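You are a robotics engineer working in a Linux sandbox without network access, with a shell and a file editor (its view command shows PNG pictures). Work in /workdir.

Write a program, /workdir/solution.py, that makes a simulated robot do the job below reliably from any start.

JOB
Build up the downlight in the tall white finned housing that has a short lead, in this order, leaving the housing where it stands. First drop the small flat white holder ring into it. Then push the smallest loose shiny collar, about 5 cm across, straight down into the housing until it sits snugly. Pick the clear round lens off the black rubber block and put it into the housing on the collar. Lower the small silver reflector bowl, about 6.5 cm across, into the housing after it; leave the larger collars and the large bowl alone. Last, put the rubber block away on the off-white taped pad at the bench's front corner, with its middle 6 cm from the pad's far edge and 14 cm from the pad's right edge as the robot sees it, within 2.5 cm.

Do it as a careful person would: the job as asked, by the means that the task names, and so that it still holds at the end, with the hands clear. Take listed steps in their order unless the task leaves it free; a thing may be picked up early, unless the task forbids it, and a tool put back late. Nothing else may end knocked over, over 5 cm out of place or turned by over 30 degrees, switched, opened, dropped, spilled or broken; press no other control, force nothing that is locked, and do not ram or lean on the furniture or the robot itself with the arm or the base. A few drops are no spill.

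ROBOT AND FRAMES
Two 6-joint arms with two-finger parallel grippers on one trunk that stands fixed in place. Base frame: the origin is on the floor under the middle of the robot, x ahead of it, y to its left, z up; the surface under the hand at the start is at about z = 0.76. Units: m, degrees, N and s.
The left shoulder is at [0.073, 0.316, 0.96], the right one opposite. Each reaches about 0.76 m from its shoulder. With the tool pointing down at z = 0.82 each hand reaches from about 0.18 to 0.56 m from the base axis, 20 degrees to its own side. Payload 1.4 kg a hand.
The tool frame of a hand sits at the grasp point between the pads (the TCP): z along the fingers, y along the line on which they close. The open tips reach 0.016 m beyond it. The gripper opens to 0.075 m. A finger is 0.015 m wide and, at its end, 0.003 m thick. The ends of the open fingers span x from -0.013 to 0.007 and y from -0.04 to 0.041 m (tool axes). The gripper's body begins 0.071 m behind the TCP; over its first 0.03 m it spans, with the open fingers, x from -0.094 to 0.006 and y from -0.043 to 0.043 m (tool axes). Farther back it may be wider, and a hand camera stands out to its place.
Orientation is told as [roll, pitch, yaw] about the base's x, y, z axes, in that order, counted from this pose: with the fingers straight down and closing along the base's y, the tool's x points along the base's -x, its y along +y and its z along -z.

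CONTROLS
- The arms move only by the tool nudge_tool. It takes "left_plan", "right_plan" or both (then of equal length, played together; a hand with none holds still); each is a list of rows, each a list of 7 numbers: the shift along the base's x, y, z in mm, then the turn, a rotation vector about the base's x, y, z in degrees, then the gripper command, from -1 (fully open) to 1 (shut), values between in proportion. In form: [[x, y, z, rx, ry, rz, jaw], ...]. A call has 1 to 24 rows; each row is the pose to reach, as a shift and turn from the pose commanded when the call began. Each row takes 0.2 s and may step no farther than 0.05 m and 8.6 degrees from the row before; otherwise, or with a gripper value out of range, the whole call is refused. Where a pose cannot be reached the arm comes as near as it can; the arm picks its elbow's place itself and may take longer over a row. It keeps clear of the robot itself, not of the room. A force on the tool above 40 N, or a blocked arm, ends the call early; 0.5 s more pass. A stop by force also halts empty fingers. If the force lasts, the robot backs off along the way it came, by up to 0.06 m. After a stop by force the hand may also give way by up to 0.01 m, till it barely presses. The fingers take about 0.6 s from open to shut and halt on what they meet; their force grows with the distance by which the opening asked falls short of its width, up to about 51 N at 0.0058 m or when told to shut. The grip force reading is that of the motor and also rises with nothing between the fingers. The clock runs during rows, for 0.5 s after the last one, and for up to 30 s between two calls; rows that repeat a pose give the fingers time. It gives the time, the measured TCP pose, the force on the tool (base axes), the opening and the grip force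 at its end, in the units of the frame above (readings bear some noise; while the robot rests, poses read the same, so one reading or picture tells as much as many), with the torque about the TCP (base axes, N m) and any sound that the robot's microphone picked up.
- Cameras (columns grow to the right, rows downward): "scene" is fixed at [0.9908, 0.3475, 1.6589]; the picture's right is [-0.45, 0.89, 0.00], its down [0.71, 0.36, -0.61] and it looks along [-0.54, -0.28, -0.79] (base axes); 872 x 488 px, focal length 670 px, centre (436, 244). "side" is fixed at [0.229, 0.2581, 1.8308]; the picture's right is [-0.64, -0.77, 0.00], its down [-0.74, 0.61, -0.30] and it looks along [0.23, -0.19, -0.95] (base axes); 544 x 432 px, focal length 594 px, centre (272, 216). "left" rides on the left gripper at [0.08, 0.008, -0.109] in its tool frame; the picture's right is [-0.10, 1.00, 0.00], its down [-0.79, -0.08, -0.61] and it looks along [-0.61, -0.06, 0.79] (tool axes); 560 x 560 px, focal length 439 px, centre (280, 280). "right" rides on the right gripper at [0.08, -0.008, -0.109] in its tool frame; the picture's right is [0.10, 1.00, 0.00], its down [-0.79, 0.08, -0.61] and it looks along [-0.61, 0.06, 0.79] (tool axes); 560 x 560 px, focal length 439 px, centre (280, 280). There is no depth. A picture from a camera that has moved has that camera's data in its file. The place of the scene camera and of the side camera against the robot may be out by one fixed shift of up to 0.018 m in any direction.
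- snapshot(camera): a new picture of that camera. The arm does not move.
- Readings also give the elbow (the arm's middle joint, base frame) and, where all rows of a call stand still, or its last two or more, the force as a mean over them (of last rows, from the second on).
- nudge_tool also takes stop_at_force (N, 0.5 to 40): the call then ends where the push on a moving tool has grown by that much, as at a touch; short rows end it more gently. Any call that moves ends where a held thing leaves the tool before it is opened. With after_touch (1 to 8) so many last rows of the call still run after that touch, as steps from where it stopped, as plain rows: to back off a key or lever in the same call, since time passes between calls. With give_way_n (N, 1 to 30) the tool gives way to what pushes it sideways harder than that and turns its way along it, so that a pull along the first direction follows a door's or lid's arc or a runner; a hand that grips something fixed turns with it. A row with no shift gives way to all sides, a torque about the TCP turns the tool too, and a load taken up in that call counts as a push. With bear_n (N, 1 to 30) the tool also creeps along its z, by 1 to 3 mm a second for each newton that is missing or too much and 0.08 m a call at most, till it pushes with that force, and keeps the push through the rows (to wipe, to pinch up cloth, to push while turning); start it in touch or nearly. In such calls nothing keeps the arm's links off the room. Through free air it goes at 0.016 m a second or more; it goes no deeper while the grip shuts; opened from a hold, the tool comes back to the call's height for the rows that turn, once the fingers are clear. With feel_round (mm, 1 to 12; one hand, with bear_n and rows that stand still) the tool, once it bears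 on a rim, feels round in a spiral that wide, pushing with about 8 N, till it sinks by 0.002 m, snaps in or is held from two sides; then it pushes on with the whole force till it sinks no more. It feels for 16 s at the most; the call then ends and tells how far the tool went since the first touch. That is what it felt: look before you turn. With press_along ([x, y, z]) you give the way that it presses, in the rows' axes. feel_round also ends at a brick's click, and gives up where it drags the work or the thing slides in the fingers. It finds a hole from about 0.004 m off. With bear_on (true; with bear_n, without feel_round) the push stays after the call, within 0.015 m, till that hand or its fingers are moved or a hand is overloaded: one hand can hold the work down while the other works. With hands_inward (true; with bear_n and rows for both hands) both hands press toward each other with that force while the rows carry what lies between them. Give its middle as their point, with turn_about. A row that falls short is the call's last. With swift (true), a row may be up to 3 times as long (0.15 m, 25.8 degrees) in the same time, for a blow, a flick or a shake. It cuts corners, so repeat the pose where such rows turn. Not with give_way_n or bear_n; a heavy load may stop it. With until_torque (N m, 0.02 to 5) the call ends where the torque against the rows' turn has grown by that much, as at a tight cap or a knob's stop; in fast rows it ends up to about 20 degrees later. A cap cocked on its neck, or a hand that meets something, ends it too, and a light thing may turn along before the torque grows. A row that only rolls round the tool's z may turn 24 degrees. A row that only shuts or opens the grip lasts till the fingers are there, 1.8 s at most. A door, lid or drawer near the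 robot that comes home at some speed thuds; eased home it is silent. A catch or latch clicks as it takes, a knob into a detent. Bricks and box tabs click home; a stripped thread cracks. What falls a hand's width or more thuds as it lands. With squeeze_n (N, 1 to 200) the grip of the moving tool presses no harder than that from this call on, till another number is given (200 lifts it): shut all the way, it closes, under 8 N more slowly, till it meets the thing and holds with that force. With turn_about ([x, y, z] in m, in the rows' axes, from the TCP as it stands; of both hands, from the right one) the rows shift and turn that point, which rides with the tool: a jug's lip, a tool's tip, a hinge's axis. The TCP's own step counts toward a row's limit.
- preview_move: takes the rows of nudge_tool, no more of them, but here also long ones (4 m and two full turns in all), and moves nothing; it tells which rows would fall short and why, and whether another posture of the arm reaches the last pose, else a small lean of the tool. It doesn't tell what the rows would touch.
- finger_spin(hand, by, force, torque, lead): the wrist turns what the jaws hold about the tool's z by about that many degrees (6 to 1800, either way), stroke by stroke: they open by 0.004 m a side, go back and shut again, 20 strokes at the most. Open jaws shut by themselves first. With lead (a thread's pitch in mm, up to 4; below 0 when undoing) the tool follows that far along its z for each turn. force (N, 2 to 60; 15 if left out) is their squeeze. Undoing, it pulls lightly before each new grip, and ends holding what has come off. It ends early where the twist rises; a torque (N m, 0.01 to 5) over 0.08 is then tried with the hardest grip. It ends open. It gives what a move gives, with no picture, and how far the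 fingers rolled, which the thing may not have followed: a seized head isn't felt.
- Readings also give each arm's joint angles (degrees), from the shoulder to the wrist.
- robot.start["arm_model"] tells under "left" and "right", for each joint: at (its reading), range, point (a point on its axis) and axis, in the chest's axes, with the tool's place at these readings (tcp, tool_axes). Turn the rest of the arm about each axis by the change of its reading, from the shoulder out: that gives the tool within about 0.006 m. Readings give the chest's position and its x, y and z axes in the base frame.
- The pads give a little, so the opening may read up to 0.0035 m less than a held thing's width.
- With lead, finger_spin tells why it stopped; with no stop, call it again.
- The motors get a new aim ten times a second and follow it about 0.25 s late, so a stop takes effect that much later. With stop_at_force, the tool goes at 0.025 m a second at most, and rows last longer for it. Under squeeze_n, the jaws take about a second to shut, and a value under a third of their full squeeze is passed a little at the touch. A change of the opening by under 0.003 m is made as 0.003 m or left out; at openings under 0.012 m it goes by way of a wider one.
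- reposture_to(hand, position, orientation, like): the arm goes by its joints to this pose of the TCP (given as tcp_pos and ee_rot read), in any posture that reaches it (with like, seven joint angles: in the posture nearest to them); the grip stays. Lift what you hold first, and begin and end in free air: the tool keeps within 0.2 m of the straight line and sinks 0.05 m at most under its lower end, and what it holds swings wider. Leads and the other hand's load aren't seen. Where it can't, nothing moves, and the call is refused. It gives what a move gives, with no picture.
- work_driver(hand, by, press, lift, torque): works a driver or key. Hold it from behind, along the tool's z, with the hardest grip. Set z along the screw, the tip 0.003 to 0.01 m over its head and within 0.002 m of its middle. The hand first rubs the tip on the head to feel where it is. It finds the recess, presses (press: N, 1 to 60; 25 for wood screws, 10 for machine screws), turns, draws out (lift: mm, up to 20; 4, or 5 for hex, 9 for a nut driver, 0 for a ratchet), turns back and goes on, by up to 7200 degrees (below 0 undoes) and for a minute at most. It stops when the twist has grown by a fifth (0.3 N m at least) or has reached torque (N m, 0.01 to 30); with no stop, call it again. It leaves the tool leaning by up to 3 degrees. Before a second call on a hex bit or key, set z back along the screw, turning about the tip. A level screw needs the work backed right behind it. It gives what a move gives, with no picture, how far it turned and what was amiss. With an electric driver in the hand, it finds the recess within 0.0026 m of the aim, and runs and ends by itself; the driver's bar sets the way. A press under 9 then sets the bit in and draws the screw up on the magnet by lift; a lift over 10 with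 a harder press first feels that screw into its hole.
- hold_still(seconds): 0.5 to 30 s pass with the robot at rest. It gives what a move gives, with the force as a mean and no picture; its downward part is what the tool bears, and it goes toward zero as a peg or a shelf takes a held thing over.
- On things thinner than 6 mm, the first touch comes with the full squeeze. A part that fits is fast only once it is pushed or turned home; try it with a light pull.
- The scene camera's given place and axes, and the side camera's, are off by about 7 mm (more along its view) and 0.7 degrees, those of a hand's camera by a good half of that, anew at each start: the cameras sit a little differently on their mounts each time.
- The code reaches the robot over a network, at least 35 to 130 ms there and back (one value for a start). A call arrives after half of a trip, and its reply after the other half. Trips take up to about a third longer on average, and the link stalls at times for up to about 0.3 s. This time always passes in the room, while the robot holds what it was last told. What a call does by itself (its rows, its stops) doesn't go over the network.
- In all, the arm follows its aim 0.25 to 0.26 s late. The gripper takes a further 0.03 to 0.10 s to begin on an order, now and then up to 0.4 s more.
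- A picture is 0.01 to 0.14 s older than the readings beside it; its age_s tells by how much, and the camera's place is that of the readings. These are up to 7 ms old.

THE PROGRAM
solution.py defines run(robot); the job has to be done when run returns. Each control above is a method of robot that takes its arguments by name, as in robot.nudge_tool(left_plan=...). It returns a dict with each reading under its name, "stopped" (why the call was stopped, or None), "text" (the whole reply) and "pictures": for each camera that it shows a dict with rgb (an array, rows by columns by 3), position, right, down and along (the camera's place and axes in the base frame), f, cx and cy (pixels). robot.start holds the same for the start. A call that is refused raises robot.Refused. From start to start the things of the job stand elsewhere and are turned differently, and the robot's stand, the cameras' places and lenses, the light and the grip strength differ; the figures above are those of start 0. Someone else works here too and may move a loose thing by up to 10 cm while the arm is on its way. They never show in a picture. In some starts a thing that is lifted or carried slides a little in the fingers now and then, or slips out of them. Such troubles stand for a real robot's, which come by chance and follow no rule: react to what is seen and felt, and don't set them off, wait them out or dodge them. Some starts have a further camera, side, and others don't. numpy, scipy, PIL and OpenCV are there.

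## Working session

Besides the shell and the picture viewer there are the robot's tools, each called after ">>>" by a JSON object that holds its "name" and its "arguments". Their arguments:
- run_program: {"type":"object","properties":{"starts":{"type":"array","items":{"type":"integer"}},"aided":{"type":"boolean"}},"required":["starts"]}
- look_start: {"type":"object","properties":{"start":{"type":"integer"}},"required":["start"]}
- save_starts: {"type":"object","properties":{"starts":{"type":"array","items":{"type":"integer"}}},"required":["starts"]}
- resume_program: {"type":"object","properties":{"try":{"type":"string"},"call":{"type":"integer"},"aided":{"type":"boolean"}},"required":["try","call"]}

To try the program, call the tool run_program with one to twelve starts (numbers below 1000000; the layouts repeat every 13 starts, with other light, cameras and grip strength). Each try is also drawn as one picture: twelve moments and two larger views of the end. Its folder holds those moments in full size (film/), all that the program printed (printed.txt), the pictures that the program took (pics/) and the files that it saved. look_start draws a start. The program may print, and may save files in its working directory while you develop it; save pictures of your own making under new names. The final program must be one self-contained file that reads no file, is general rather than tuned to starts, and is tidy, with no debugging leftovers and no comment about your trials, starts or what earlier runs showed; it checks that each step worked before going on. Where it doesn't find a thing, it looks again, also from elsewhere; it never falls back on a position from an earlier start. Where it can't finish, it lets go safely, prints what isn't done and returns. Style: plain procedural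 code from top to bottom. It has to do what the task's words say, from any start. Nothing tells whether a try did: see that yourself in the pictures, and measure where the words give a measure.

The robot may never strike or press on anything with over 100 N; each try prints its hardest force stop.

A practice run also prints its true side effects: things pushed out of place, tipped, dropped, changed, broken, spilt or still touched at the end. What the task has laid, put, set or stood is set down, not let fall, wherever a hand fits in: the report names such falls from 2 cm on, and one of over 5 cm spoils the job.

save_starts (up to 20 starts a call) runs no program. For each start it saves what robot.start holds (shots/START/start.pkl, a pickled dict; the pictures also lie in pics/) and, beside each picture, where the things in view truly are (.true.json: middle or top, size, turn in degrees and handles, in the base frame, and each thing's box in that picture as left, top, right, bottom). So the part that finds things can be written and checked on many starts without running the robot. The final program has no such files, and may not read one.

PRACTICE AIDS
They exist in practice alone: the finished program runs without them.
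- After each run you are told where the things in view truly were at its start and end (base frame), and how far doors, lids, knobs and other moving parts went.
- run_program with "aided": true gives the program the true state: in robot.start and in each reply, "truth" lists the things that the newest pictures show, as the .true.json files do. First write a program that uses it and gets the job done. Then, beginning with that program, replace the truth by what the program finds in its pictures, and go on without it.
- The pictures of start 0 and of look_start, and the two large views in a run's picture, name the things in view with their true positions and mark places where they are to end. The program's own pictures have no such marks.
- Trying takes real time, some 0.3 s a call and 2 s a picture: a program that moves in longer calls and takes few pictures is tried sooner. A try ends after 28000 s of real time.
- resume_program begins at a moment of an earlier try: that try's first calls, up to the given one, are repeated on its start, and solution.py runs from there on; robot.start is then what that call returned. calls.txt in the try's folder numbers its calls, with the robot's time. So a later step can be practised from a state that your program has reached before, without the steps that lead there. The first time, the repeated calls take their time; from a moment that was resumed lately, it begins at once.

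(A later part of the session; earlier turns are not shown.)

>>> {"name": "run_program", "arguments": {"starts": [1052,33,29,17,25,273,135,178], "aided": true}}

```text
start 1052: the program ran to its end; ended at 490 s after 520 calls; force stops 0; side effects: holder ring on the floor; picture: runs/107_start1052/film.png
truly, at the start (base frame, m): holder ring middle [0.437, 0.376, 0.762], turned 149.0 degrees; downlight housing middle [0.575, 0.148, 0.794], turned 71.0 degrees; reflector collar middle [0.41, 0.09, 0.774], turned -90.0 degrees; first housing mouth top [0.575, 0.148, 0.775], turned 79.0 degrees; lens middle [0.39, 0.19, 0.785], turned -90.0 degrees; reflector middle [0.43, 0.29, 0.776], turned -90.0 degrees; rubber block middle [0.39, 0.19, 0.772], turned -90.0 degrees; taped work pad top [0.384, -0.132, 0.762], turned -90.0 degrees; right torque collar middle [0.375, -0.255, 0.971], turned to 60.0 degrees (shut 0.0, open 200.0); electric screwdriver middle [0.376, -0.255, 1.085], turned -60.0 degrees; right driver bit middle [0.374, -0.255, 0.917], turned to -0.0 degrees (shut 0.0, open 360.0); right start lever middle [0.388, -0.276, 1.057], turned to -0.0 degrees (shut 0.0, open 4.0); tissue paper middle [0.314, -0.165, 0.762], its own corners [[0.274, -0.146, 0.762], [0.295, -0.205, 0.762], [0.353, -0.183, 0.762], [0.332, -0.125, 0.762]], 100% lying open; tissue paper middle [0.36, 0.406, 0.762], its own corners [[0.351, 0.403, 0.764], [0.356, 0.397, 0.76], [0.369, 0.408, 0.76], [0.363, 0.415, 0.76]], 100% lying open; small downlight housing middle [0.541, -0.119, 0.783], turned -90.0 degrees; screw middle [0.575, -0.022, 0.763], turned -80.0 degrees
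truly, at the end (base frame, m): downlight housing middle [0.575, 0.148, 0.794], turned 71.0 degrees; reflector collar middle [0.41, 0.09, 0.774], turned -90.0 degrees; first housing mouth top [0.575, 0.148, 0.775], turned 79.0 degrees; lens middle [0.39, 0.19, 0.785], turned -90.0 degrees; reflector middle [0.343, 0.275, 0.776], turned -90.0 degrees; rubber block middle [0.39, 0.19, 0.772], turned -90.0 degrees; taped work pad top [0.384, -0.132, 0.762], turned -90.0 degrees; large reflector collar middle [0.562, 0.633, 0.78], turned -28.0 degrees; large reflector collar middle [0.588, 0.722, 0.78], turned -42.0 degrees; large reflector collar middle [0.418, 0.752, 0.78], turned -22.0 degrees; electric screwdriver middle [0.376, -0.255, 1.085], turned -60.0 degrees; right start lever middle [0.388, -0.276, 1.057], turned to -0.0 degrees (shut 0.0, open 4.0); right torque collar middle [0.375, -0.255, 0.971], turned to 60.0 degrees (shut 0.0, open 200.0); large reflector bowl middle [0.482, 0.828, 0.782], turned -42.0 degrees; tissue paper middle [0.36, 0.406, 0.762], its own corners [[0.351, 0.403, 0.764], [0.356, 0.397, 0.76], [0.369, 0.408, 0.76], [0.363, 0.415, 0.76]], 100% lying open; right driver bit middle [0.374, -0.255, 0.917], turned to -0.0 degrees (shut 0.0, open 360.0)
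truly, parts that move: right torque collar turns from 0 (shut) to 200 (open) degrees: 60 at the start, 60 to 60 on the way, 60 at the end; right driver bit turns from 0 (shut) to 360 (open) degrees: -0 at the start, -0 to -0 on the way, -0 at the end; right start lever turns from 0 (shut) to 4 (open) degrees: -0 at the start, -0 to -0 on the way, -0 at the end
not found
A 36.7 s37.2:ring_sits_ba 37.2 t0.0:LOST c35.9:LOST c37.2:LOST
B 37.2 37.2 c37.4:LOST t0.0:LOST c36.7:LOST
C c35.1:LOST 37.0 36.3 s37.0:LOST s36.5:LOST

start 33: the program ran to its end; ended at 477 s after 535 calls; force stops 0; side effects: none; picture: runs/107_start33/film.png
truly, at the start (base frame, m): holder ring middle [0.6, 0.202, 0.762], turned -92.0 degrees; downlight housing middle [0.597, 0.033, 0.794], turned 115.0 degrees; reflector collar middle [0.41, -0.01, 0.774], turned -90.0 degrees; first housing mouth top [0.597, 0.033, 0.775], turned 123.0 degrees; lens middle [0.39, 0.09, 0.785], turned -90.0 degrees; reflector middle [0.43, 0.19, 0.776], turned -90.0 degrees; rubber block middle [0.39, 0.09, 0.772], turned -90.0 degrees; taped work pad top [0.384, -0.232, 0.762], turned -90.0 degrees; right torque collar middle [0.375, -0.355, 0.971], turned to 60.0 degrees (shut 0.0, open 200.0); electric screwdriver middle [0.376, -0.355, 1.085], turned -60.0 degrees; right driver bit middle [0.374, -0.355, 0.917], turned to -0.0 degrees (shut 0.0, open 360.0); tissue paper middle [0.314, -0.265, 0.762], its own corners [[0.274, -0.246, 0.762], [0.295, -0.305, 0.762], [0.353, -0.283, 0.762], [0.332, -0.225, 0.762]], 100% lying open; right start lever middle [0.388, -0.376, 1.057], turned to -0.0 degrees (shut 0.0, open 4.0); tissue paper middle [0.36, 0.306, 0.762], its own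 corners [[0.351, 0.303, 0.764], [0.356, 0.297, 0.76], [0.369, 0.308, 0.76], [0.363, 0.315, 0.76]], 100% lying open; large reflector collar middle [0.418, 0.652, 0.78], turned -22.0 degrees; small downlight housing middle [0.541, -0.219, 0.783], turned -90.0 degrees
truly, at the end (base frame, m): holder ring middle [0.588, 0.235, 0.762], turned -9.0 degrees; downlight housing middle [0.597, 0.033, 0.794], turned 115.0 degrees; reflector collar middle [0.41, -0.01, 0.774], turned -90.0 degrees; first housing mouth top [0.597, 0.033, 0.775], turned 123.0 degrees; lens middle [0.39, 0.09, 0.785], turned -90.0 degrees; reflector middle [0.43, 0.19, 0.776], turned -90.0 degrees; rubber block middle [0.39, 0.09, 0.772], turned -90.0 degrees; taped work pad top [0.384, -0.232, 0.762], turned -90.0 degrees; first housing right screw middle [0.587, 0.054, 0.766], turned to -0.0 degrees (shut 1800.0, open 0.0); downlight lead middle [0.643, 0.052, 0.764]; lead connector middle [0.682, 0.051, 0.763], turned 85.0 degrees; electric screwdriver middle [0.376, -0.355, 1.085], turned -60.0 degrees; right torque collar middle [0.375, -0.355, 0.971], turned to 60.0 degrees (shut 0.0, open 200.0); right start lever middle [0.388, -0.376, 1.057], turned to -0.0 degrees (shut 0.0, open 4.0); tissue paper middle [0.36, 0.306, 0.762], its own corners [[0.351, 0.303, 0.764], [0.356, 0.297, 0.76], [0.369, 0.308, 0.76], [0.363, 0.315, 0.76]], 100% lying open; right driver bit middle [0.374, -0.355, 0.917], turned to -0.0 degrees (shut 0.0, open 360.0)
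truly, parts that move: right torque collar turns from 0 (shut) to 200 (open) degrees: 60 at the start, 60 to 60 on the way, 60 at the end; right driver bit turns from 0 (shut) to 360 (open) degrees: -0 at the start, -0 to -0 on the way, -0 at the end; right start lever turns from 0 (shut) to 4 (open) degrees: -0 at the start, -0 to -0 on the way, -0 at the end; first housing right screw turns from 1800 (shut) to 0 (open) degrees: -0 at the start, -0 to -0 on the way, -0 at the end
A 36.8 s36.8:ring_sits_ba 36.8 36.8 c36.8:LOST s37.1:LOST
B 37.1 t0.0:fingers_miss 36.8 37.1 36.8 37.1
C 37.1 c36.2:LOST 36.8 c36.8:LOST c36.8:LOST c36.8:LOST

start 29: the program ran to its end; ended at 501 s after 588 calls; force stops 0; side effects: none; picture: runs/107_start29/film.png
truly, at the start (base frame, m): holder ring middle [0.587, 0.343, 0.762], turned 147.0 degrees; downlight housing middle [0.467, 0.103, 0.794], turned -89.0 degrees; reflector collar middle [0.36, 0.04, 0.774], turned -90.0 degrees; first housing mouth top [0.467, 0.103, 0.775], turned -81.0 degrees; lens middle [0.34, 0.14, 0.785], turned -90.0 degrees; reflector middle [0.38, 0.24, 0.776], turned -90.0 degrees; rubber block middle [0.34, 0.14, 0.772], turned -90.0 degrees; taped work pad top [0.334, -0.182, 0.762], turned -90.0 degrees; right driver bit middle [0.325, -0.305, 0.917], turned to -0.0 degrees (shut 0.0, open 360.0); tape roll middle [0.449, -0.368, 0.786], turned -90.0 degrees; right torque collar middle [0.325, -0.305, 0.971], turned to 60.0 degrees (shut 0.0, open 200.0); right start lever middle [0.338, -0.326, 1.057], turned to -0.0 degrees (shut 0.0, open 4.0); LED test bulb middle [0.367, -0.501, 0.69], turned 0.0 degrees; rail light plug middle [0.504, -0.511, 0.701], turned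 180.0 degrees; electric screwdriver middle [0.326, -0.305, 1.085], turned -60.0 degrees; tissue paper middle [0.264, -0.215, 0.762], its own corners [[0.224, -0.196, 0.762], [0.245, -0.255, 0.762], [0.303, -0.233, 0.762], [0.282, -0.175, 0.762]], 100% lying open
truly, at the end (base frame, m): holder ring middle [0.589, 0.384, 0.762], turned 149.0 degrees; downlight housing middle [0.467, 0.103, 0.794], turned -89.0 degrees; reflector collar middle [0.36, 0.04, 0.774], turned -90.0 degrees; first housing mouth top [0.467, 0.103, 0.775], turned -81.0 degrees; reflector middle [0.38, 0.24, 0.776], turned -90.0 degrees; rubber block middle [0.34, 0.14, 0.772], turned -90.0 degrees; taped work pad top [0.334, -0.182, 0.762], turned -90.0 degrees; right driver bit middle [0.325, -0.305, 0.917], turned to -0.0 degrees (shut 0.0, open 360.0); tape roll middle [0.449, -0.368, 0.786], turned -90.0 degrees; right torque collar middle [0.325, -0.305, 0.971], turned to 60.0 degrees (shut 0.0, open 200.0); right start lever middle [0.338, -0.326, 1.057], turned to -0.0 degrees (shut 0.0, open 4.0); LED test bulb middle [0.367, -0.501, 0.69], turned 0.0 degrees; electric screwdriver middle [0.326, -0.305, 1.085], turned -60.0 degrees; rail light plug middle [0.504, -0.511, 0.701], turned 180.0 degrees; tissue paper middle [0.264, -0.215, 0.762], its own corners [[0.224, -0.196, 0.762], [0.245, -0.255, 0.762], [0.303, -0.233, 0.762], [0.282, -0.175, 0.762]], 100% lying open; test lamp switch middle [0.56, -0.519, 0.703], turned to -11.0 degrees (shut -11.0, open 11.0)
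truly, parts that move: right driver bit turns from 0 (shut) to 360 (open) degrees: -0 at the start, -0 to -0 on the way, -0 at the end; right torque collar turns from 0 (shut) to 200 (open) degrees: 60 at the start, 60 to 60 on the way, 60 at the end; right start lever turns from 0 (shut) to 4 (open) degrees: -0 at the start, -0 to -0 on the way, -0 at the end; test lamp switch turns from -11 (shut) to 11 (open) degrees: -11 at the start, -11 to -11 on the way, -11 at the end
A s37.1:LOST t0.0:ring_is_not_ 36.6 s36.3:LOST 36.5 36.3
B 37.1 s37.0:LOST c36.6:LOST 36.5 36.6 s36.5:ring_sits_ba
C 37.1 37.0 36.5 36.6 36.6 c36.8:LOST

start 17: the program ran to its end; ended at 529 s after 573 calls; force stops 1, the hardest at 40 N; side effects: none; picture: runs/107_start17/film.png
truly, at the start (base frame, m): holder ring middle [0.552, 0.354, 0.762], turned -3.0 degrees; downlight housing middle [0.626, 0.158, 0.794], turned -125.0 degrees; reflector collar middle [0.41, 0.04, 0.774], turned -90.0 degrees; first housing mouth top [0.626, 0.158, 0.775], turned -117.0 degrees; lens middle [0.39, 0.14, 0.785], turned -90.0 degrees; reflector middle [0.43, 0.24, 0.776], turned -90.0 degrees; rubber block middle [0.39, 0.14, 0.772], turned -90.0 degrees; taped work pad top [0.384, -0.182, 0.762], turned -90.0 degrees; right torque collar middle [0.375, -0.305, 0.971], turned to 60.0 degrees (shut 0.0, open 200.0); electric screwdriver middle [0.376, -0.305, 1.085], turned -60.0 degrees; right driver bit middle [0.374, -0.305, 0.917], turned to -0.0 degrees (shut 0.0, open 360.0); right start lever middle [0.388, -0.326, 1.057], turned to -0.0 degrees (shut 0.0, open 4.0); tissue paper middle [0.314, -0.215, 0.762], its own corners [[0.274, -0.196, 0.762], [0.295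, -0.255, 0.762], [0.353, -0.233, 0.762], [0.332, -0.175, 0.762]], 100% lying open; tissue paper middle [0.36, 0.356, 0.762], its own corners [[0.351, 0.353, 0.764], [0.356, 0.347, 0.76], [0.369, 0.358, 0.76], [0.363, 0.365, 0.76]], 100% lying open; large reflector collar middle [0.418, 0.702, 0.78], turned -22.0 degrees; small downlight housing middle [0.541, -0.169, 0.783], turned -90.0 degrees
truly, at the end (base frame, m): holder ring middle [0.553, 0.357, 0.762], turned -137.0 degrees; downlight housing middle [0.626, 0.158, 0.794], turned -125.0 degrees; reflector collar middle [0.41, 0.04, 0.774], turned -90.0 degrees; first housing mouth top [0.626, 0.158, 0.775], turned -117.0 degrees; lens middle [0.39, 0.14, 0.785], turned -90.0 degrees; reflector middle [0.43, 0.24, 0.776], turned -90.0 degrees; rubber block middle [0.39, 0.14, 0.772], turned -90.0 degrees; taped work pad top [0.384, -0.182, 0.762], turned -90.0 degrees; lead connector middle [0.568, 0.223, 0.763], turned -155.0 degrees; downlight lead middle [0.587, 0.189, 0.764]; tissue paper middle [0.36, 0.356, 0.762], its own corners [[0.351, 0.353, 0.764], [0.356, 0.347, 0.76], [0.369, 0.358, 0.76], [0.363, 0.365, 0.76]], 100% lying open; electric screwdriver middle [0.376, -0.305, 1.085], turned -60.0 degrees; large reflector collar middle [0.562, 0.584, 0.78], turned -28.0 degrees; right start lever middle [0.388, -0.326, 1.057], turned to -0.0 degrees (shut 0.0, open 4.0); right torque collar middle [0.375, -0.305, 0.971], turned to 60.0 degrees (shut 0.0, open 200.0); right driver bit middle [0.374, -0.305, 0.917], turned to -0.0 degrees (shut 0.0, open 360.0)
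truly, parts that move: right torque collar turns from 0 (shut) to 200 (open) degrees: 60 at the start, 60 to 60 on the way, 60 at the end; right driver bit turns from 0 (shut) to 360 (open) degrees: -0 at the start, -0 to -0 on the way, -0 at the end; right start lever turns from 0 (shut) to 4 (open) degrees: -0 at the start, -0 to -0 on the way, -0 at the end
A c36.5:LOST 36.8 36.8 c37.0:LOST t0.0:ped_(left_ha 36.8
B s37.0:LOST 37.0 c37.0:LOST 36.8 s37.0:LOST c37.0:LOST
C 37.0 37.0 36.8 37.0 35.7 37.0

start 25: the program ran to its end; ended at 494 s after 562 calls; force stops 0; side effects: none; picture: runs/107_start25/film.png
truly, at the start (base frame, m): holder ring middle [0.437, 0.376, 0.762], turned 149.0 degrees; downlight housing middle [0.575, 0.148, 0.794], turned 71.0 degrees; reflector collar middle [0.41, 0.09, 0.774], turned -90.0 degrees; first housing mouth top [0.575, 0.148, 0.775], turned 79.0 degrees; reflector middle [0.43, 0.29, 0.776], turned -90.0 degrees; rubber block middle [0.39, 0.19, 0.772], turned -90.0 degrees; taped work pad top [0.384, -0.132, 0.762], turned -90.0 degrees; right driver bit middle [0.375, -0.255, 0.917], turned to -0.0 degrees (shut 0.0, open 360.0); right torque collar middle [0.375, -0.255, 0.971], turned to 60.0 degrees (shut 0.0, open 200.0); tape roll middle [0.499, -0.318, 0.786], turned -90.0 degrees; LED test bulb middle [0.417, -0.451, 0.69], turned 0.0 degrees; right start lever middle [0.388, -0.276, 1.057], turned to -0.0 degrees (shut 0.0, open 4.0); rail light plug middle [0.554, -0.461, 0.701], turned 180.0 degrees; electric screwdriver middle [0.376, -0.255, 1.085], turned -60.0 degrees; tissue paper middle [0.314, -0.165, 0.762], its own corners [[0.274, -0.146, 0.762], [0.295, -0.205,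 0.762], [0.353, -0.183, 0.762], [0.332, -0.125, 0.762]], 100% lying open; test lamp switch middle [0.61, -0.469, 0.703], turned to -11.0 degrees (shut -11.0, open 11.0)
truly, at the end (base frame, m): holder ring middle [0.437, 0.372, 0.762], turned -60.0 degrees; downlight housing middle [0.575, 0.148, 0.794], turned 71.0 degrees; reflector collar middle [0.41, 0.09, 0.774], turned -90.0 degrees; first housing mouth top [0.575, 0.148, 0.775], turned 79.0 degrees; reflector middle [0.43, 0.29, 0.776], turned -90.0 degrees; rubber block middle [0.39, 0.19, 0.772], turned -90.0 degrees; taped work pad top [0.384, -0.132, 0.762], turned -90.0 degrees; right driver bit middle [0.375, -0.255, 0.917], turned to -0.0 degrees (shut 0.0, open 360.0); tissue paper middle [0.36, 0.406, 0.762], its own corners [[0.351, 0.403, 0.764], [0.356, 0.397, 0.76], [0.369, 0.409, 0.76], [0.363, 0.415, 0.76]], 100% lying open; right torque collar middle [0.375, -0.255, 0.971], turned to 60.0 degrees (shut 0.0, open 200.0); tape roll middle [0.499, -0.318, 0.786], turned -90.0 degrees; LED test bulb middle [0.417, -0.451, 0.69], turned 0.0 degrees; right start lever middle [0.388, -0.276, 1.057], turned to -0.0 degrees (shut 0.0, open 4.0); rail light plug middle [0.554, -0.461, 0.701], turned 180.0 degrees; electric screwdriver middle [0.376, -0.255, 1.085], turned -60.0 degrees; tissue paper middle [0.314, -0.165, 0.762], its own corners [[0.274, -0.146, 0.762], [0.295, -0.205, 0.762], [0.353, -0.183, 0.762], [0.332, -0.125, 0.762]], 100% lying open
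truly, parts that move: right driver bit turns from 0 (shut) to 360 (open) degrees: -0 at the start, -0 to -0 on the way, -0 at the end; right torque collar turns from 0 (shut) to 200 (open) degrees: 60 at the start, 60 to 60 on the way, 60 at the end; right start lever turns from 0 (shut) to 4 (open) degrees: -0 at the start, -0 to -0 on the way, -0 at the end; test lamp switch turns from -11 (shut) to 11 (open) degrees: -11 at the start, -11 to -11 on the way, -11 at the end
A t0.0:LOST 37.0 36.4 c36.4:LOST 37.8 36.7
B 37.0 t0.0:LOST t0.0:LOST c37.0:LOST 37.0 c37.0:LOST
C 35.0 37.0 37.0 37.0 36.7 37.0

start 273: the program ran to its end; ended at 201 s after 220 calls; force stops 0; side effects: holder ring on the floor; picture: runs/107_start273/film.png
truly, at the start (base frame, m): holder ring middle [0.568, 0.358, 0.762], turned 149.0 degrees; downlight housing middle [0.655, 0.204, 0.794], turned -23.0 degrees; reflector collar middle [0.46, 0.14, 0.774], turned -90.0 degrees; first housing mouth top [0.655, 0.204, 0.775], turned -15.0 degrees; lens middle [0.44, 0.24, 0.785], turned -90.0 degrees; reflector middle [0.48, 0.34, 0.776], turned -90.0 degrees; rubber block middle [0.44, 0.24, 0.772], turned -90.0 degrees; taped work pad top [0.434, -0.082, 0.762], turned -90.0 degrees; right driver bit middle [0.425, -0.205, 0.917], turned to -0.0 degrees (shut 0.0, open 360.0); right torque collar middle [0.425, -0.205, 0.971], turned to 60.0 degrees (shut 0.0, open 200.0); tape roll middle [0.549, -0.268, 0.786], turned -90.0 degrees; right start lever middle [0.438, -0.226, 1.057], turned to -0.0 degrees (shut 0.0, open 4.0); tissue paper middle [0.364, -0.115, 0.762], its own corners [[0.324, -0.096, 0.762], [0.345, -0.155, 0.762], [0.403, -0.133, 0.762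], [0.382, -0.075, 0.762]], 100% lying open; LED test bulb middle [0.467, -0.401, 0.69], turned 0.0 degrees; electric screwdriver middle [0.426, -0.205, 1.085], turned -60.0 degrees; rail light plug middle [0.604, -0.411, 0.701], turned 180.0 degrees
truly, at the end (base frame, m): holder ring middle [-0.076, 0.267, 0.002], turned 153.0 degrees; downlight housing middle [0.655, 0.204, 0.794], turned -23.0 degrees; reflector collar middle [0.46, 0.14, 0.774], turned -90.0 degrees; first housing mouth top [0.655, 0.204, 0.775], turned -15.0 degrees; lens middle [0.44, 0.24, 0.785], turned -90.0 degrees; reflector middle [0.48, 0.34, 0.776], turned -90.0 degrees; rubber block middle [0.44, 0.24, 0.772], turned -90.0 degrees; taped work pad top [0.434, -0.082, 0.762], turned -90.0 degrees; right driver bit middle [0.425, -0.205, 0.917], turned to -0.0 degrees (shut 0.0, open 360.0); right torque collar middle [0.425, -0.205, 0.971], turned to 60.0 degrees (shut 0.0, open 200.0); tape roll middle [0.549, -0.268, 0.786], turned -90.0 degrees; right start lever middle [0.438, -0.226, 1.057], turned to -0.0 degrees (shut 0.0, open 4.0); tissue paper middle [0.364, -0.115, 0.762], its own corners [[0.324, -0.096, 0.762], [0.345, -0.155, 0.762], [0.403, -0.133, 0.762], [0.382, -0.075, 0.762]], 100% lying open; LED test bulb middle [0.467, -0.401, 0.69], turned 0.0 degrees; screw middle [0.632, 0.029, 0.762], turned 97.0 degrees; screw middle [0.637, 0.031, 0.764], turned -65.0 degrees
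truly, parts that move: right driver bit turns from 0 (shut) to 360 (open) degrees: -0 at the start, -0 to -0 on the way, -0 at the end; right torque collar turns from 0 (shut) to 200 (open) degrees: 60 at the start, 60 to 60 on the way, 60 at the end; right start lever turns from 0 (shut) to 4 (open) degrees: -0 at the start, -0 to -0 on the way, -0 at the end
not found
A 37.1 t0.0:LOST
B 37.2 36.9
C c37.1:LOST c36.9:LOST

start 135: the program ran to its end; ended at 572 s after 643 calls; force stops 0; side effects: none; picture: runs/107_start135/film.png
truly, at the start (base frame, m): holder ring middle [0.516, 0.435, 0.762], turned -82.0 degrees; downlight housing middle [0.598, 0.131, 0.794], turned -64.0 degrees; reflector collar middle [0.41, 0.09, 0.774], turned -90.0 degrees; first housing mouth top [0.598, 0.131, 0.775], turned -56.0 degrees; lens middle [0.39, 0.19, 0.785], turned -90.0 degrees; reflector middle [0.43, 0.29, 0.776], turned -90.0 degrees; rubber block middle [0.39, 0.19, 0.772], turned -90.0 degrees; taped work pad top [0.384, -0.132, 0.762], turned -90.0 degrees; right driver bit middle [0.375, -0.255, 0.917], turned to -0.0 degrees (shut 0.0, open 360.0); right torque collar middle [0.375, -0.255, 0.971], turned to 60.0 degrees (shut 0.0, open 200.0); tape roll middle [0.499, -0.318, 0.786], turned -90.0 degrees; LED test bulb middle [0.417, -0.451, 0.69], turned 0.0 degrees; right start lever middle [0.388, -0.276, 1.057], turned to -0.0 degrees (shut 0.0, open 4.0); rail light plug middle [0.554, -0.461, 0.701], turned 180.0 degrees; electric screwdriver middle [0.376, -0.255, 1.085], turned -60.0 degrees; tissue paper middle [0.314, -0.165, 0.762], its own corners [[0.274, -0.146, 0.762], [0.295, -0.205, 0.762], [0.353, -0.183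, 0.762], [0.332, -0.125, 0.762]], 100% lying open
truly, at the end (base frame, m): holder ring middle [0.516, 0.43, 0.762], turned -74.0 degrees; downlight housing middle [0.598, 0.131, 0.794], turned -64.0 degrees; reflector collar middle [0.41, 0.09, 0.774], turned -90.0 degrees; first housing mouth top [0.598, 0.131, 0.775], turned -56.0 degrees; reflector middle [0.43, 0.29, 0.776], turned -90.0 degrees; rubber block middle [0.39, 0.19, 0.772], turned -90.0 degrees; taped work pad top [0.384, -0.132, 0.762], turned -90.0 degrees; right driver bit middle [0.375, -0.255, 0.917], turned to -0.0 degrees (shut 0.0, open 360.0); right torque collar middle [0.375, -0.255, 0.971], turned to 60.0 degrees (shut 0.0, open 200.0); tape roll middle [0.499, -0.318, 0.786], turned -90.0 degrees; LED test bulb middle [0.417, -0.451, 0.69], turned 0.0 degrees; tissue paper middle [0.36, 0.406, 0.762], its own corners [[0.351, 0.403, 0.764], [0.356, 0.397, 0.76], [0.369, 0.409, 0.76], [0.363, 0.415, 0.76]], 100% lying open; right start lever middle [0.388, -0.276, 1.057], turned to -0.0 degrees (shut 0.0, open 4.0); large reflector collar middle [0.562, 0.633, 0.78], turned -28.0 degrees; rail light plug middle [0.554, -0.461, 0.701], turned 180.0 degrees; electric screwdriver middle [0.376, -0.255, 1.085], turned -60.0 degrees
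truly, parts that move: right driver bit turns from 0 (shut) to 360 (open) degrees: -0 at the start, -0 to -0 on the way, -0 at the end; right torque collar turns from 0 (shut) to 200 (open) degrees: 60 at the start, 60 to 60 on the way, 60 at the end; right start lever turns from 0 (shut) to 4 (open) degrees: -0 at the start, -0 to -0 on the way, -0 at the end
A c36.9:LOST 36.9 36.9 36.9 36.9 c36.9:LOST
B 36.9 36.9 36.9 36.9 36.9 36.9
C 36.5 36.9 36.5 36.5 36.9 36.1

start 178: the program ran to its end; ended at 516 s after 547 calls; force stops 0; side effects: none; picture: runs/107_start178/film.png
truly, at the start (base frame, m): holder ring middle [0.62, 0.364, 0.762], turned 21.0 degrees; downlight housing middle [0.62, 0.203, 0.794], turned -34.0 degrees; reflector collar middle [0.41, 0.09, 0.774], turned -90.0 degrees; first housing mouth top [0.62, 0.203, 0.775], turned -26.0 degrees; lens middle [0.39, 0.19, 0.785], turned -90.0 degrees; reflector middle [0.43, 0.29, 0.776], turned -90.0 degrees; rubber block middle [0.39, 0.19, 0.772], turned -90.0 degrees; taped work pad top [0.384, -0.132, 0.762], turned -90.0 degrees; right driver bit middle [0.375, -0.255, 0.917], turned to -0.0 degrees (shut 0.0, open 360.0); right torque collar middle [0.375, -0.255, 0.971], turned to 60.0 degrees (shut 0.0, open 200.0); tape roll middle [0.499, -0.318, 0.786], turned -90.0 degrees; LED test bulb middle [0.417, -0.451, 0.69], turned 0.0 degrees; right start lever middle [0.388, -0.276, 1.057], turned to -0.0 degrees (shut 0.0, open 4.0); rail light plug middle [0.554, -0.461, 0.701], turned 180.0 degrees; electric screwdriver middle [0.376, -0.255, 1.085], turned -60.0 degrees; tissue paper middle [0.314, -0.165, 0.762], its own corners [[0.274, -0.146, 0.762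], [0.295, -0.205, 0.762], [0.353, -0.183, 0.762], [0.332, -0.125, 0.762]], 100% lying open
truly, at the end (base frame, m): holder ring middle [0.666, 0.383, 0.762], turned 130.0 degrees; downlight housing middle [0.62, 0.203, 0.794], turned -34.0 degrees; reflector collar middle [0.41, 0.09, 0.774], turned -90.0 degrees; first housing mouth top [0.62, 0.203, 0.775], turned -26.0 degrees; lens middle [0.39, 0.19, 0.785], turned -90.0 degrees; reflector middle [0.43, 0.29, 0.776], turned -90.0 degrees; rubber block middle [0.39, 0.19, 0.772], turned -90.0 degrees; taped work pad top [0.384, -0.132, 0.762], turned -90.0 degrees; right driver bit middle [0.375, -0.255, 0.917], turned to -0.0 degrees (shut 0.0, open 360.0); right torque collar middle [0.375, -0.255, 0.971], turned to 60.0 degrees (shut 0.0, open 200.0); tape roll middle [0.499, -0.318, 0.786], turned -90.0 degrees; LED test bulb middle [0.417, -0.451, 0.69], turned 0.0 degrees; right start lever middle [0.388, -0.276, 1.057], turned to -0.0 degrees (shut 0.0, open 4.0); downlight lead middle [0.59, 0.163, 0.764]; lead connector middle [0.557, 0.143, 0.763], turned -64.0 degrees; rail light plug middle [0.554, -0.461, 0.701], turned 180.0 degrees
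truly, parts that move: right driver bit turns from 0 (shut) to 360 (open) degrees: -0 at the start, -0 to -0 on the way, -0 at the end; right torque collar turns from 0 (shut) to 200 (open) degrees: 60 at the start, 60 to 60 on the way, 60 at the end; right start lever turns from 0 (shut) to 4 (open) degrees: -0 at the start, -0 to -0 on the way, -0 at the end
A s37.0:ring_sits_ba 36.6 37.0 36.6 36.6 c37.0:LOST
B s37.0:ring_sits_ba c36.6:LOST c37.4:LOST 36.6 c36.6:LOST 37.0
C s37.0:LOST s36.6:LOST c37.0:LOST 37.0 37.0 c37.0:LOST
```

```bash
cd /workdir; ls dev | head -100; wc -l dev/p1.py dev/p2.py dev/p3.py dev/p4.py dev/final_v13.py; cat dev/mk.sh
```

```text
an4.py
an4b.py
an4c.py
an5.py
an6.py
ba.py
base.py
cal.py
core.py
core_old.py
cs.sh
data.py
dbg.py
e1.py
e10.py
e11.py
e12.py
e13.py
e2.py
e3.py
e4.py
e5.py
e6.py
e7.py
e8.py
e9.py
ed.py
final_v11.py
final_v12.py
final_v13.py
fing.py
full.py
hooks.py
ins.py
kin.py
lg.py
meas.py
mk.sh
p1.py
p1_v10.py
p1_v11.py
p1_v12.py
p1_v13.py
p1_v3.py
p1_v4.py
p1_v5.py
p1_v6.py
p1_v7.py
p1_v8.py
p1_v9.py
p2.py
p2_v10.py
p2_v11.py
p2_v12.py
p2_v13.py
p2_v2.py
p2_v3.py
p2_v4.py
p2_v5.py
p2_v6.py
p2_v7.py
p2_v8.py
p2_v9.py
p3.py
p3_v1.py
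p3_v10.py
p3_v11.py
p3_v12.py
p3_v13.py
p3_v2.py
p3_v3.py
p3_v4.py
p3_v5.py
p3_v6.py
p3_v7.py
p3_v8.py
p3_v9.py
p4.py
p4_v1.py
p4_v10.py
p4_v11.py
p4_v12.py
p4_v13.py
p4_v2.py
p4_v3.py
p4_v4.py
p4_v5.py
p4_v6.py
p4_v7.py
p4_v8.py
p4_v9.py
pairs.py
peek.py
rect.py
rz.py
show.py
sm.sh
t1.py
t10.py
t11.py
   148 dev/p1.py
   231 dev/p2.py
   322 dev/p3.py
   582 dev/p4.py
  1283 dev/final_v13.py
  2566 total
cd /workdir; cat dev/p1.py dev/p2.py dev/p3.py dev/p4.py > dev/full.py; cat dev/full.py dev/hooks.py "$@" > solution.py; python3 -m py_compile solution.py
```

```bash
cd /workdir; cat dev/p1.py dev/p2.py
```

```text
"""Builds up the downlight (ring, collar, lens, reflector) and puts the rubber block away on the pad.

The fixed cameras propose where things are; the hand's camera confirms and measures them by fitting their outlines.
A thing's place is the middle of its top. The hand's place is the point between the ends of its fingers.
"""
from contextlib import suppress

import cv2
import numpy as np
from scipy.ndimage import map_coordinates, maximum_filter
from scipy.spatial.transform import Rotation

BENCH = 0.76
TRAVEL = BENCH + 0.115
UP = np.array([0.0, 0.0, 1.0])
FLAT = np.array([1.0, 1.0, 0.0])

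# The arm. A rotation is counted from "fingers down, closing along y", like the robot's own readings.
TOOL_DOWN = np.diag([-1.0, 1.0, -1.0])
JOINTS = [0, 1, 3, 4, 5, 6]
TIP = np.array([-0.005, 0.0, -0.016])
FULL_GAP = 0.075
# For each joint: degrees by which it trails its aim, degrees lost when a short move reverses, and N m per degree.
LAG = np.array([0.24, 0.9, 0.33, 0.38, 0.42, 0.28])
PLAY = np.array([0.0, 0.0, 0.0, 0.2, 0.65, 0.0])
STIFFNESS = np.array([1.4, 1.4, 1.4, 0.175, 0.175, 0.175])
LEAST_BEND, MOST_BEND = 24.0, 150.0
REACH = 0.665
# The tilt at which the wedge of the fingers stands symmetric.
UPRIGHT = 23
# Sections through a finger, in tool axes: z, x of its sloping edge, thickness.
FINGER = np.array([(0.016, 0.001, 0.0025), (-0.006, -0.021, 0.007), (-0.024, -0.039, 0.015), (-0.052, -0.075, 0.029)])

# The things. circles: radius, height from the top, and whether the picture gets lighter outward (1), darker (-1) or either (0).
# underside: the circles that show when it lies the other way up.
# solid: heights and radii of a body that hides parts of the circles.
# looks: weighted cues for the coarse search, each on a band of some radius, height and width.
# grip: depth of the fingertips under the top, opening to go in with, opening to ask for, opening when it holds.
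#   The collar and the reflector are held from inside, by spreading the fingers.
# ahead: how far outward of its middle it is gripped, which lets the leaning fingers go deeper into the housing.
# squeeze: the limit on the grip's force. loosen: the opening that lets it go inside the housing.
# seat: how far under the housing's rim the top of the part comes to lie. astray: how far off the middle it may lie there.
# clear: how far over its seat it is centred, so that it doesn't drag the part below along.
THINGS = {
    "housing": dict(
        height=0.067, radius=0.047, circles=[(0.0461, 0.0, -1), (0.0359, 0.0, 1)],
        looks=[("edge", 0.0461, 0.0, 0.0012, -0.6), ("edge", 0.0359, 0.0, 0.0012, 0.6)]),
    "ring": dict(
        height=0.003, radius=0.019, circles=[(0.019, 0.0, -1), (0.0088, 0.0, 1)], underside=[(0.019, 0.0, -1), (0.0064, 0.0, 1)],
        looks=[("edge", 0.019, 0.0, 0.0009, -0.65), ("edge", 0.0088, 0.0, 0.0009, 0.4), ("busy", 0.03, 0.0, 0.003, -0.4)],
        grip=(0.0045, 0.052, 0.0, 0.0365), squeeze=15, loosen=0.041, seat=0.049, astray=0.007),
    "collar": dict(
        height=0.028, radius=0.0265, circles=[(0.025, -0.0134, 1), (0.0077, 0.0, 0)],
        solid=[(-0.0134, 0.019), (0.0, 0.0105)],
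        looks=[("edge", 0.0245, -0.0134, 0.0009, 0.3), ("edge", 0.0077, 0.0, 0.0009, 0.3),
               ("edge", 0.0275, -0.0134, 0.0009, -0.18), ("busy", 0.016, -0.0134, 0.005, 0.68),
               ("busy", 0.038, -0.0134, 0.003, -0.36)],
        grip=(0.0075, 0.03, 0.041, 0.033), ahead=0.0015, squeeze=200, loosen=0.029, seat=0.024, clear=0.009, astray=0.003),
    "lens": dict(
        height=0.003, radius=0.0225, circles=[(0.0211, 0.0, 1), (0.0223, -0.0004, -1), (0.0223, -0.0019, -1)],
        solid=[(-0.0004, 0.0221)],
        looks=[("edge", 0.0228, 0.0, 0.0009, -1.15), ("busy", 0.008, 0.0, 0.005, -0.25), ("busy", 0.034, 0.0, 0.003, -0.14)],
        grip=(0.004, 0.058, 0.0, 0.0435), ahead=0.0035, squeeze=15, loosen=0.047, seat=0.021),
    "reflector": dict(
        height=0.025, radius=0.035, circles=[(0.0322, -0.0219, 1), (0.0343, -0.0223, -1), (0.0213, 0.0, 0), (0.0235, 0.0, 0)],
        solid=[(-0.02, 0.0305), (-0.01, 0.0285), (0.0, 0.0225)],
        looks=[("edge", 0.0345, -0.0221, 0.0009, -0.26), ("edge", 0.0213, 0.0, 0.0009, 0.6),
               ("edge", 0.031, -0.0221, 0.0009, 0.48), ("busy", 0.046, -0.0221, 0.003, -0.14)],
        grip=(0.0115, 0.02, 0.041, 0.0298), squeeze=200, loosen=0.02, seat=0.007),
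    "block": dict(
        height=0.024, radius=0.034,
        looks=[("dark", 0.008, -0.012, 0.007, 1.3), ("dark", 0.056, -0.012, 0.005, -1.3),
               ("busy", 0.06, -0.012, 0.005, -0.7)],
        grip=(0.013, 0.06, 0.0, 0.0286), squeeze=15),
}
PARTS = ["ring", "collar", "lens", "reflector"]
BLOCK = np.array([0.06, 0.03, 0.024])
# Two thin posts stand on the collar. Spread between them, the fingers are slim enough to take it down to its seat.
POSTS_APART, POST_RADIUS = 0.0464, 0.00175
CONE_PLAY = 0.0025
MOUTH = 0.0358
PAD = np.array([0.26, 0.31])
PAD_TOP = BENCH + 0.002
FROM_PAD_EDGES = np.array([-0.06, 0.14, 0.0])

TRIES = 10
# The reflector enters the mouth with its near edge lowered by DIP degrees. Each try lowers a slightly different point of it.
DIP = 12
SWERVES = (0, 18, -18, 9, -9, 18)
PUSHES = (5, 11, 17)
WORK_AREA = np.array([0.2, -0.42]), np.array([0.8, 0.7])
# Where the hand looks next when a thing isn't found: bearing from its shoulder toward the other arm, and distance.
OUTLOOKS = [None, (-15, 0.5), (15, 0.55), (35, 0.55), (30, 0.38), (-5, 0.38), (-40, 0.45), (0, 0.66), (25, 0.66)]


# ---------------------------------------------------------------- geometry

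def turn(vector):
    return cv2.Rodrigues(np.radians(np.array(vector, float)))[0]


def turn_between(a, b):
    return Rotation.from_matrix(b @ a.T).as_rotvec(degrees=True)


def turn_onto(a, b):
    """The shortest turn from one direction to another."""
    axis = np.cross(a, b)
    return axis / (np.linalg.norm(axis) + 1e-12) * np.degrees(np.arctan2(np.linalg.norm(axis), a @ b))


def attitude(yaw, tilt):
    """The hand turned by yaw, its fingers pointing outward by tilt."""
    return turn([0, 0, yaw]) @ turn([0, -tilt, 0])


def level_distance(a, b):
    return float(np.hypot(a[0] - b[0], a[1] - b[1]))


def clipped(vector, length):
    return vector * min(1.0, length / (np.linalg.norm(vector) + 1e-9))


def ring_of(count):
    angles = np.arange(count) * 2 * np.pi / count
    return np.stack([np.cos(angles), np.sin(angles), 0 * angles], 1)


def box(*sides):
    return np.stack(np.meshgrid(*sides), -1).reshape(-1, 3)


def finger_corners(sections, gap, side):
    return np.array([(x, side * (gap / 2 + y), z) for z, sloping, thick in sections
                     for x in (sloping, 0.007) for y in (0, thick)])


def hand_points(gap, rotation):
    """Points on the fingers, the gripper's body and the camera, measured from the fingertips."""
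    depths = np.arange(0.016, -0.052, -0.001)
    sections = np.stack([np.interp(-depths, -FINGER[:, 0], column) for column in FINGER.T], 1)
    body = box(np.linspace(-0.094, 0.01, 6), np.linspace(-0.075, 0.075, 9), [-0.068])
    camera = box(np.linspace(0.055, 0.11, 4), np.linspace(-0.035, 0.035, 5), [-0.093, -0.125])
    points = np.vstack([finger_corners(sections, gap, -1), finger_corners(sections, gap, 1), body, camera])
    return (points @ TOOL_DOWN - TIP) @ rotation.T


# ---------------------------------------------------------------- the arms

def new_arm(robot, side):
    """lean: how the hand truly stands against its reading. mount: where its camera truly sits."""
    arm = dict(robot=robot, side=side, model=robot.start["arm_model"][side], reply=robot.start,
               chest=np.array(robot.start["chest position"]), lean=np.eye(3), mount=np.zeros(3), calibrated=False,
               lag=np.array([LAG, LAG]), way=np.zeros(6), most_bend=MOST_BEND, load=None)
    view, (position, rotation) = as_view(robot.start["pictures"][side]), read_pose(arm)
    arm.update(shoulder=arm["chest"] + arm["model"]["point"][0], aim=joint_angles(arm),
               camera=(view["axes"] @ (position - view["position"]), view["axes"] @ rotation))
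    return arm


def reading(arm, name):
    return np.array(arm["reply"][arm["side"] + "_" + name], float)


def read_pose(arm):
    return reading(arm, "tcp_pos"), Rotation.from_euler("xyz", reading(arm, "ee_rot"), degrees=True).as_matrix()


def tip_pose(arm):
    position, rotation = read_pose(arm)
    rotation = arm["lean"] @ rotation
    return position + rotation @ TIP, rotation


def bearing(arm, point):
    return np.degrees(np.arctan2(point[1] - arm["shoulder"][1], point[0] - arm["shoulder"][0]))


def forward(arm, angles):
    """The TCP's position and rotation at these joint angles, and the Jacobian."""
    model = arm["model"]
    rotation, shift, axes, points = np.eye(3), arm["chest"], [], []
    for angle, j in zip(angles, JOINTS):
        axis, point = np.array(model["axis"][j]) / np.linalg.norm(model["axis"][j]), np.array(model["point"][j])
        axes.append(rotation @ axis)
        points.append(rotation @ point + shift)
        rotation = rotation @ turn(axis * (angle - model["at"][j]))
        shift = points[-1] - rotation @ point
    position = rotation @ model["tcp"] + shift
    jacobian = np.vstack([np.cross(axes, position - np.array(points)).T, np.array(axes).T])
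    return position, rotation @ np.array(model["tool_axes"]).T @ TOOL_DOWN, jacobian


def least_bend(arm, tip):
    """The elbow is kept from straightening. A hand that leans inward reaches farther than it reads, and needs more bend."""
    inward = arm["lean"] @ UP @ turn([0, 0, bearing(arm, tip)])[:, 0]
    return 2 * np.degrees(np.arccos(np.cos(np.radians(LEAST_BEND / 2)) - 0.5 * max(inward, 0)))


def inverse(arm, tip, rotation):
    """The joint angles that come nearest to a pose of the fingertips, and whether they reach it."""
    position, rotation = tip - rotation @ TIP, arm["lean"].T @ rotation
    limits = np.array(arm["model"]["range"])[JOINTS] + [2.0, -2.0]
    limits[2] = least_bend(arm, tip), arm["most_bend"]
    angles = np.array([bearing(arm, tip) * (1 if arm["side"] == "right" else -1), 40, 70, 50, 90, 0])
    for _ in range(30):
        at, facing, jacobian = forward(arm, angles)
        error = np.r_[position - at, 0.05 * np.radians(turn_between(facing, rotation))]
        jacobian[3:] *= 0.05
        free = np.ones(6, bool)
        for _ in range(2):
            step = np.zeros(6)
            step[free] = np.degrees(np.linalg.lstsq(jacobian[:, free], error, rcond=1e-4)[0])
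            free &= ~((angles <= limits[:, 0]) & (step < 0) | (angles >= limits[:, 1]) & (step > 0))
        if np.abs(step).max() < 0.002:
            break
        angles = np.clip(angles + step * min(1.0, 25 / np.abs(step).max()), *limits.T)
    return angles, np.linalg.norm(error) < 5e-5


def joint_angles(arm):
    """The joint readings, refined by the finer reading of the pose."""
    rounded = reading(arm, "joint angles")[JOINTS]
    at, facing, jacobian = forward(arm, rounded)
    position, rotation = read_pose(arm)
    error = np.r_[(position - at) / 1e-4, np.radians(turn_between(facing, rotation)) / 6e-4]
    jacobian = np.radians(jacobian) / np.repeat([1e-4, 6e-4], 3)[:, None]
    return rounded + np.linalg.solve(jacobian.T @ jacobian + np.eye(6) / 0.04 ** 2, jacobian.T @ error)


def drive(arm, aim):
    """Sets the joints' aims. A move that is stopped, by a knock or by a thing slipping out, raises RuntimeError."""
    position, rotation, _ = forward(arm, aim)
    try:
        arm["reply"] = arm["robot"].reposture_to(
            hand=arm["side"], position=position.tolist(), like=np.insert(aim, 2, 0.0).tolist(),
            orientation=Rotation.from_matrix(rotation).as_euler("xyz", degrees=True).tolist())
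    except arm["robot"].Refused:
        if aim[2] > 135:
            # The folded arm comes too near to the robot itself.
            arm["most_bend"] = aim[2] - 4
        raise
    arm["aim"] = joint_angles(arm) if arm["reply"]["stopped"] else aim
    if arm["reply"]["stopped"]:
        raise RuntimeError(arm["reply"]["stopped"])


def shift_joints(arm, change, fine=False):
    """Turns the joints, aiming each beyond its goal by the lag that its friction has shown so far.

    In a fine move the wrist's joints, which follow closely, just have their aims shifted.
    """
    angles = joint_angles(arm)
    way = np.sign(change) * (np.abs(change) > 0.03)
    entry = (way > 0).astype(int), np.arange(6)
    scale = np.array([1, level_distance(forward(arm, angles + change)[0], arm["shoulder"]) / 0.5, 1, 1, 1, 1])
    aim = np.where(fine & (PLAY > 0), arm["aim"] + change + PLAY * (way - arm["way"]) / 2,
                   angles + change + way * arm["lag"][entry] * scale)
    drive(arm, np.where(way == 0, arm["aim"], aim))
    shown = (arm["aim"] - joint_angles(arm)) * way / scale
    moved = ((joint_angles(arm) - angles) * way > 0.3) & (shown < LAG + 0.55)
    arm["lag"][entry] += 0.25 * moved * (np.maximum(shown, 0) - arm["lag"][entry])
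    arm["way"] = np.where(way == 0, arm["way"], way)


def move(arm, tip, rotation):
    shift_joints(arm, inverse(arm, tip, rotation)[0] - joint_angles(arm))


def relax(arm):
    """Takes off any push by aiming the joints at where they are."""
    drive(arm, joint_angles(arm))
    arm["way"] = np.zeros(6)


def levers(arm):
    """How far the fingertips go for a radian of each joint."""
    position, _, jacobian = forward(arm, joint_angles(arm))
    return jacobian[:3] + np.cross(jacobian[3:].T, tip_pose(arm)[0] - position).T


def trim(arm, miss):
    """A short move by the wrist alone. The shoulder joins in only where the height is to change."""
    lever, joints, change = levers(arm), [3, 4, 1] if miss[2] else [3, 4], np.zeros(6)
    change[joints] = np.linalg.solve(lever[:len(joints), joints], miss[:len(joints)])
    change *= np.abs(change) * np.linalg.norm(lever, axis=0) > 0.0004
    height = tip_pose(arm)[0][2]
    shift_joints(arm, np.degrees(change), fine=True)
    if miss[2] > 0.002 and tip_pose(arm)[0][2] - height < 0.3 * miss[2]:
        arm["lag"][0, 1] += 0.2


def settle(arm, tip, within, tries=4):
    """Trims the fingertips' place. Returns how far they stay above it, as they do when something bears them."""
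    for _ in range(tries):
        miss = tip - tip_pose(arm)[0]
        miss[2] *= abs(miss[2]) > 0.002
        if np.linalg.norm(miss) < within:
            break
        trim(arm, miss)
    return tip_pose(arm)[0][2] - tip[2]


def touch_down(arm, lowest):
    """Goes down in short steps till the hand is borne or has reached the lowest height, and takes the push off."""
    stalls = 0
    while stalls < 2 and tip_pose(arm)[0][2] > lowest:
        height = tip_pose(arm)[0][2]
        trim(arm, -(0.003 + 0.0015 * stalls) * UP)
        stalls = stalls + 1 if height - tip_pose(arm)[0][2] < 0.001 else 0
    if stalls:
        relax(arm)


def push_down(arm, force):
    """Aims the soft joints so that their torques add up to a push straight down at the fingertips."""
    torques = -force * levers(arm)[2]
    drive(arm, joint_angles(arm) + torques / STIFFNESS + np.sign(torques) * np.minimum(LAG, np.abs(torques)))


def rise(arm, height=TRAVEL):
    tip, rotation = tip_pose(arm)
    if tip[2] < height - 0.008:
        move(arm, tip * FLAT + height * UP, rotation)


def travel(arm, tip, rotation):
    """Goes to a pose by way of a height that clears everything on the bench."""
    rise(arm)
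    start, facing = tip_pose(arm)
    end, swing = tip * FLAT + max(tip[2], TRAVEL) * UP, turn_between(facing, rotation)
    legs = int(max(np.linalg.norm(end - start) / (0.08 if arm["load"] else 0.16), np.linalg.norm(swing) / 60)) + 1
    for share in np.arange(1, legs) / legs:
        angles, reached = inverse(arm, start + share * (end - start), turn(share * swing) @ facing)
        if reached or arm["load"]:
            with suppress(arm["robot"].Refused):
                shift_joints(arm, angles - joint_angles(arm))
    move(arm, end, rotation)
    if tip[2] < TRAVEL:
        move(arm, tip, rotation)


def rest(arm, shoulder):
    """Folds the arm up over its shoulder, clear of the work and of the cameras' view of it."""
    rise(arm, TRAVEL + 0.03)
    start, end = joint_angles(arm), np.array([shoulder, -28, 100, 85, 90, 0])
    for share in (0.5, 1.0):
        with suppress(arm["robot"].Refused):
            drive(arm, start + share * (end - start))


def set_gap(arm, gap, **options):
    jaw = float(np.clip(1 - 2 * gap / FULL_GAP, -1, 1))
    arm["reply"] = arm["robot"].nudge_tool(**{arm["side"] + "_plan": [[0] * 6 + [jaw]] * 4}, **options)


def least_tilt(arm, point, least=UPRIGHT):
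    """How far the fingers must point outward to work at a point."""
    yaw = bearing(arm, point)
    beyond = point + turn([0, 0, yaw]) @ [0.004, 0, 0.04]
    for tilt in range(least, 48, 2):
        angles, reached = inverse(arm, beyond, attitude(yaw, tilt))
        if reached or angles[2] > 120:
            return tilt
    return 48


def look_at(arm, point, into=False):
    """Brings a point into the hand camera's view, beside any load; into rolls the camera round to look down a bore."""
    roll, sight = (108, [0.001, 0.067, -0.073]) if into else (0, [0.03, -0.085, -0.11] if arm["load"] else [0.03, 0.0, -0.15])
    for tilt in range(12 if into else 0, 50, 3):
        rotation = attitude(bearing(arm, point), tilt) @ turn([0, 0, roll])
        angles, reached = inverse(arm, point - rotation @ sight, rotation)
        if reached and (into or angles[2] > 55):
            break
    travel(arm, point - rotation @ sight, rotation)
```

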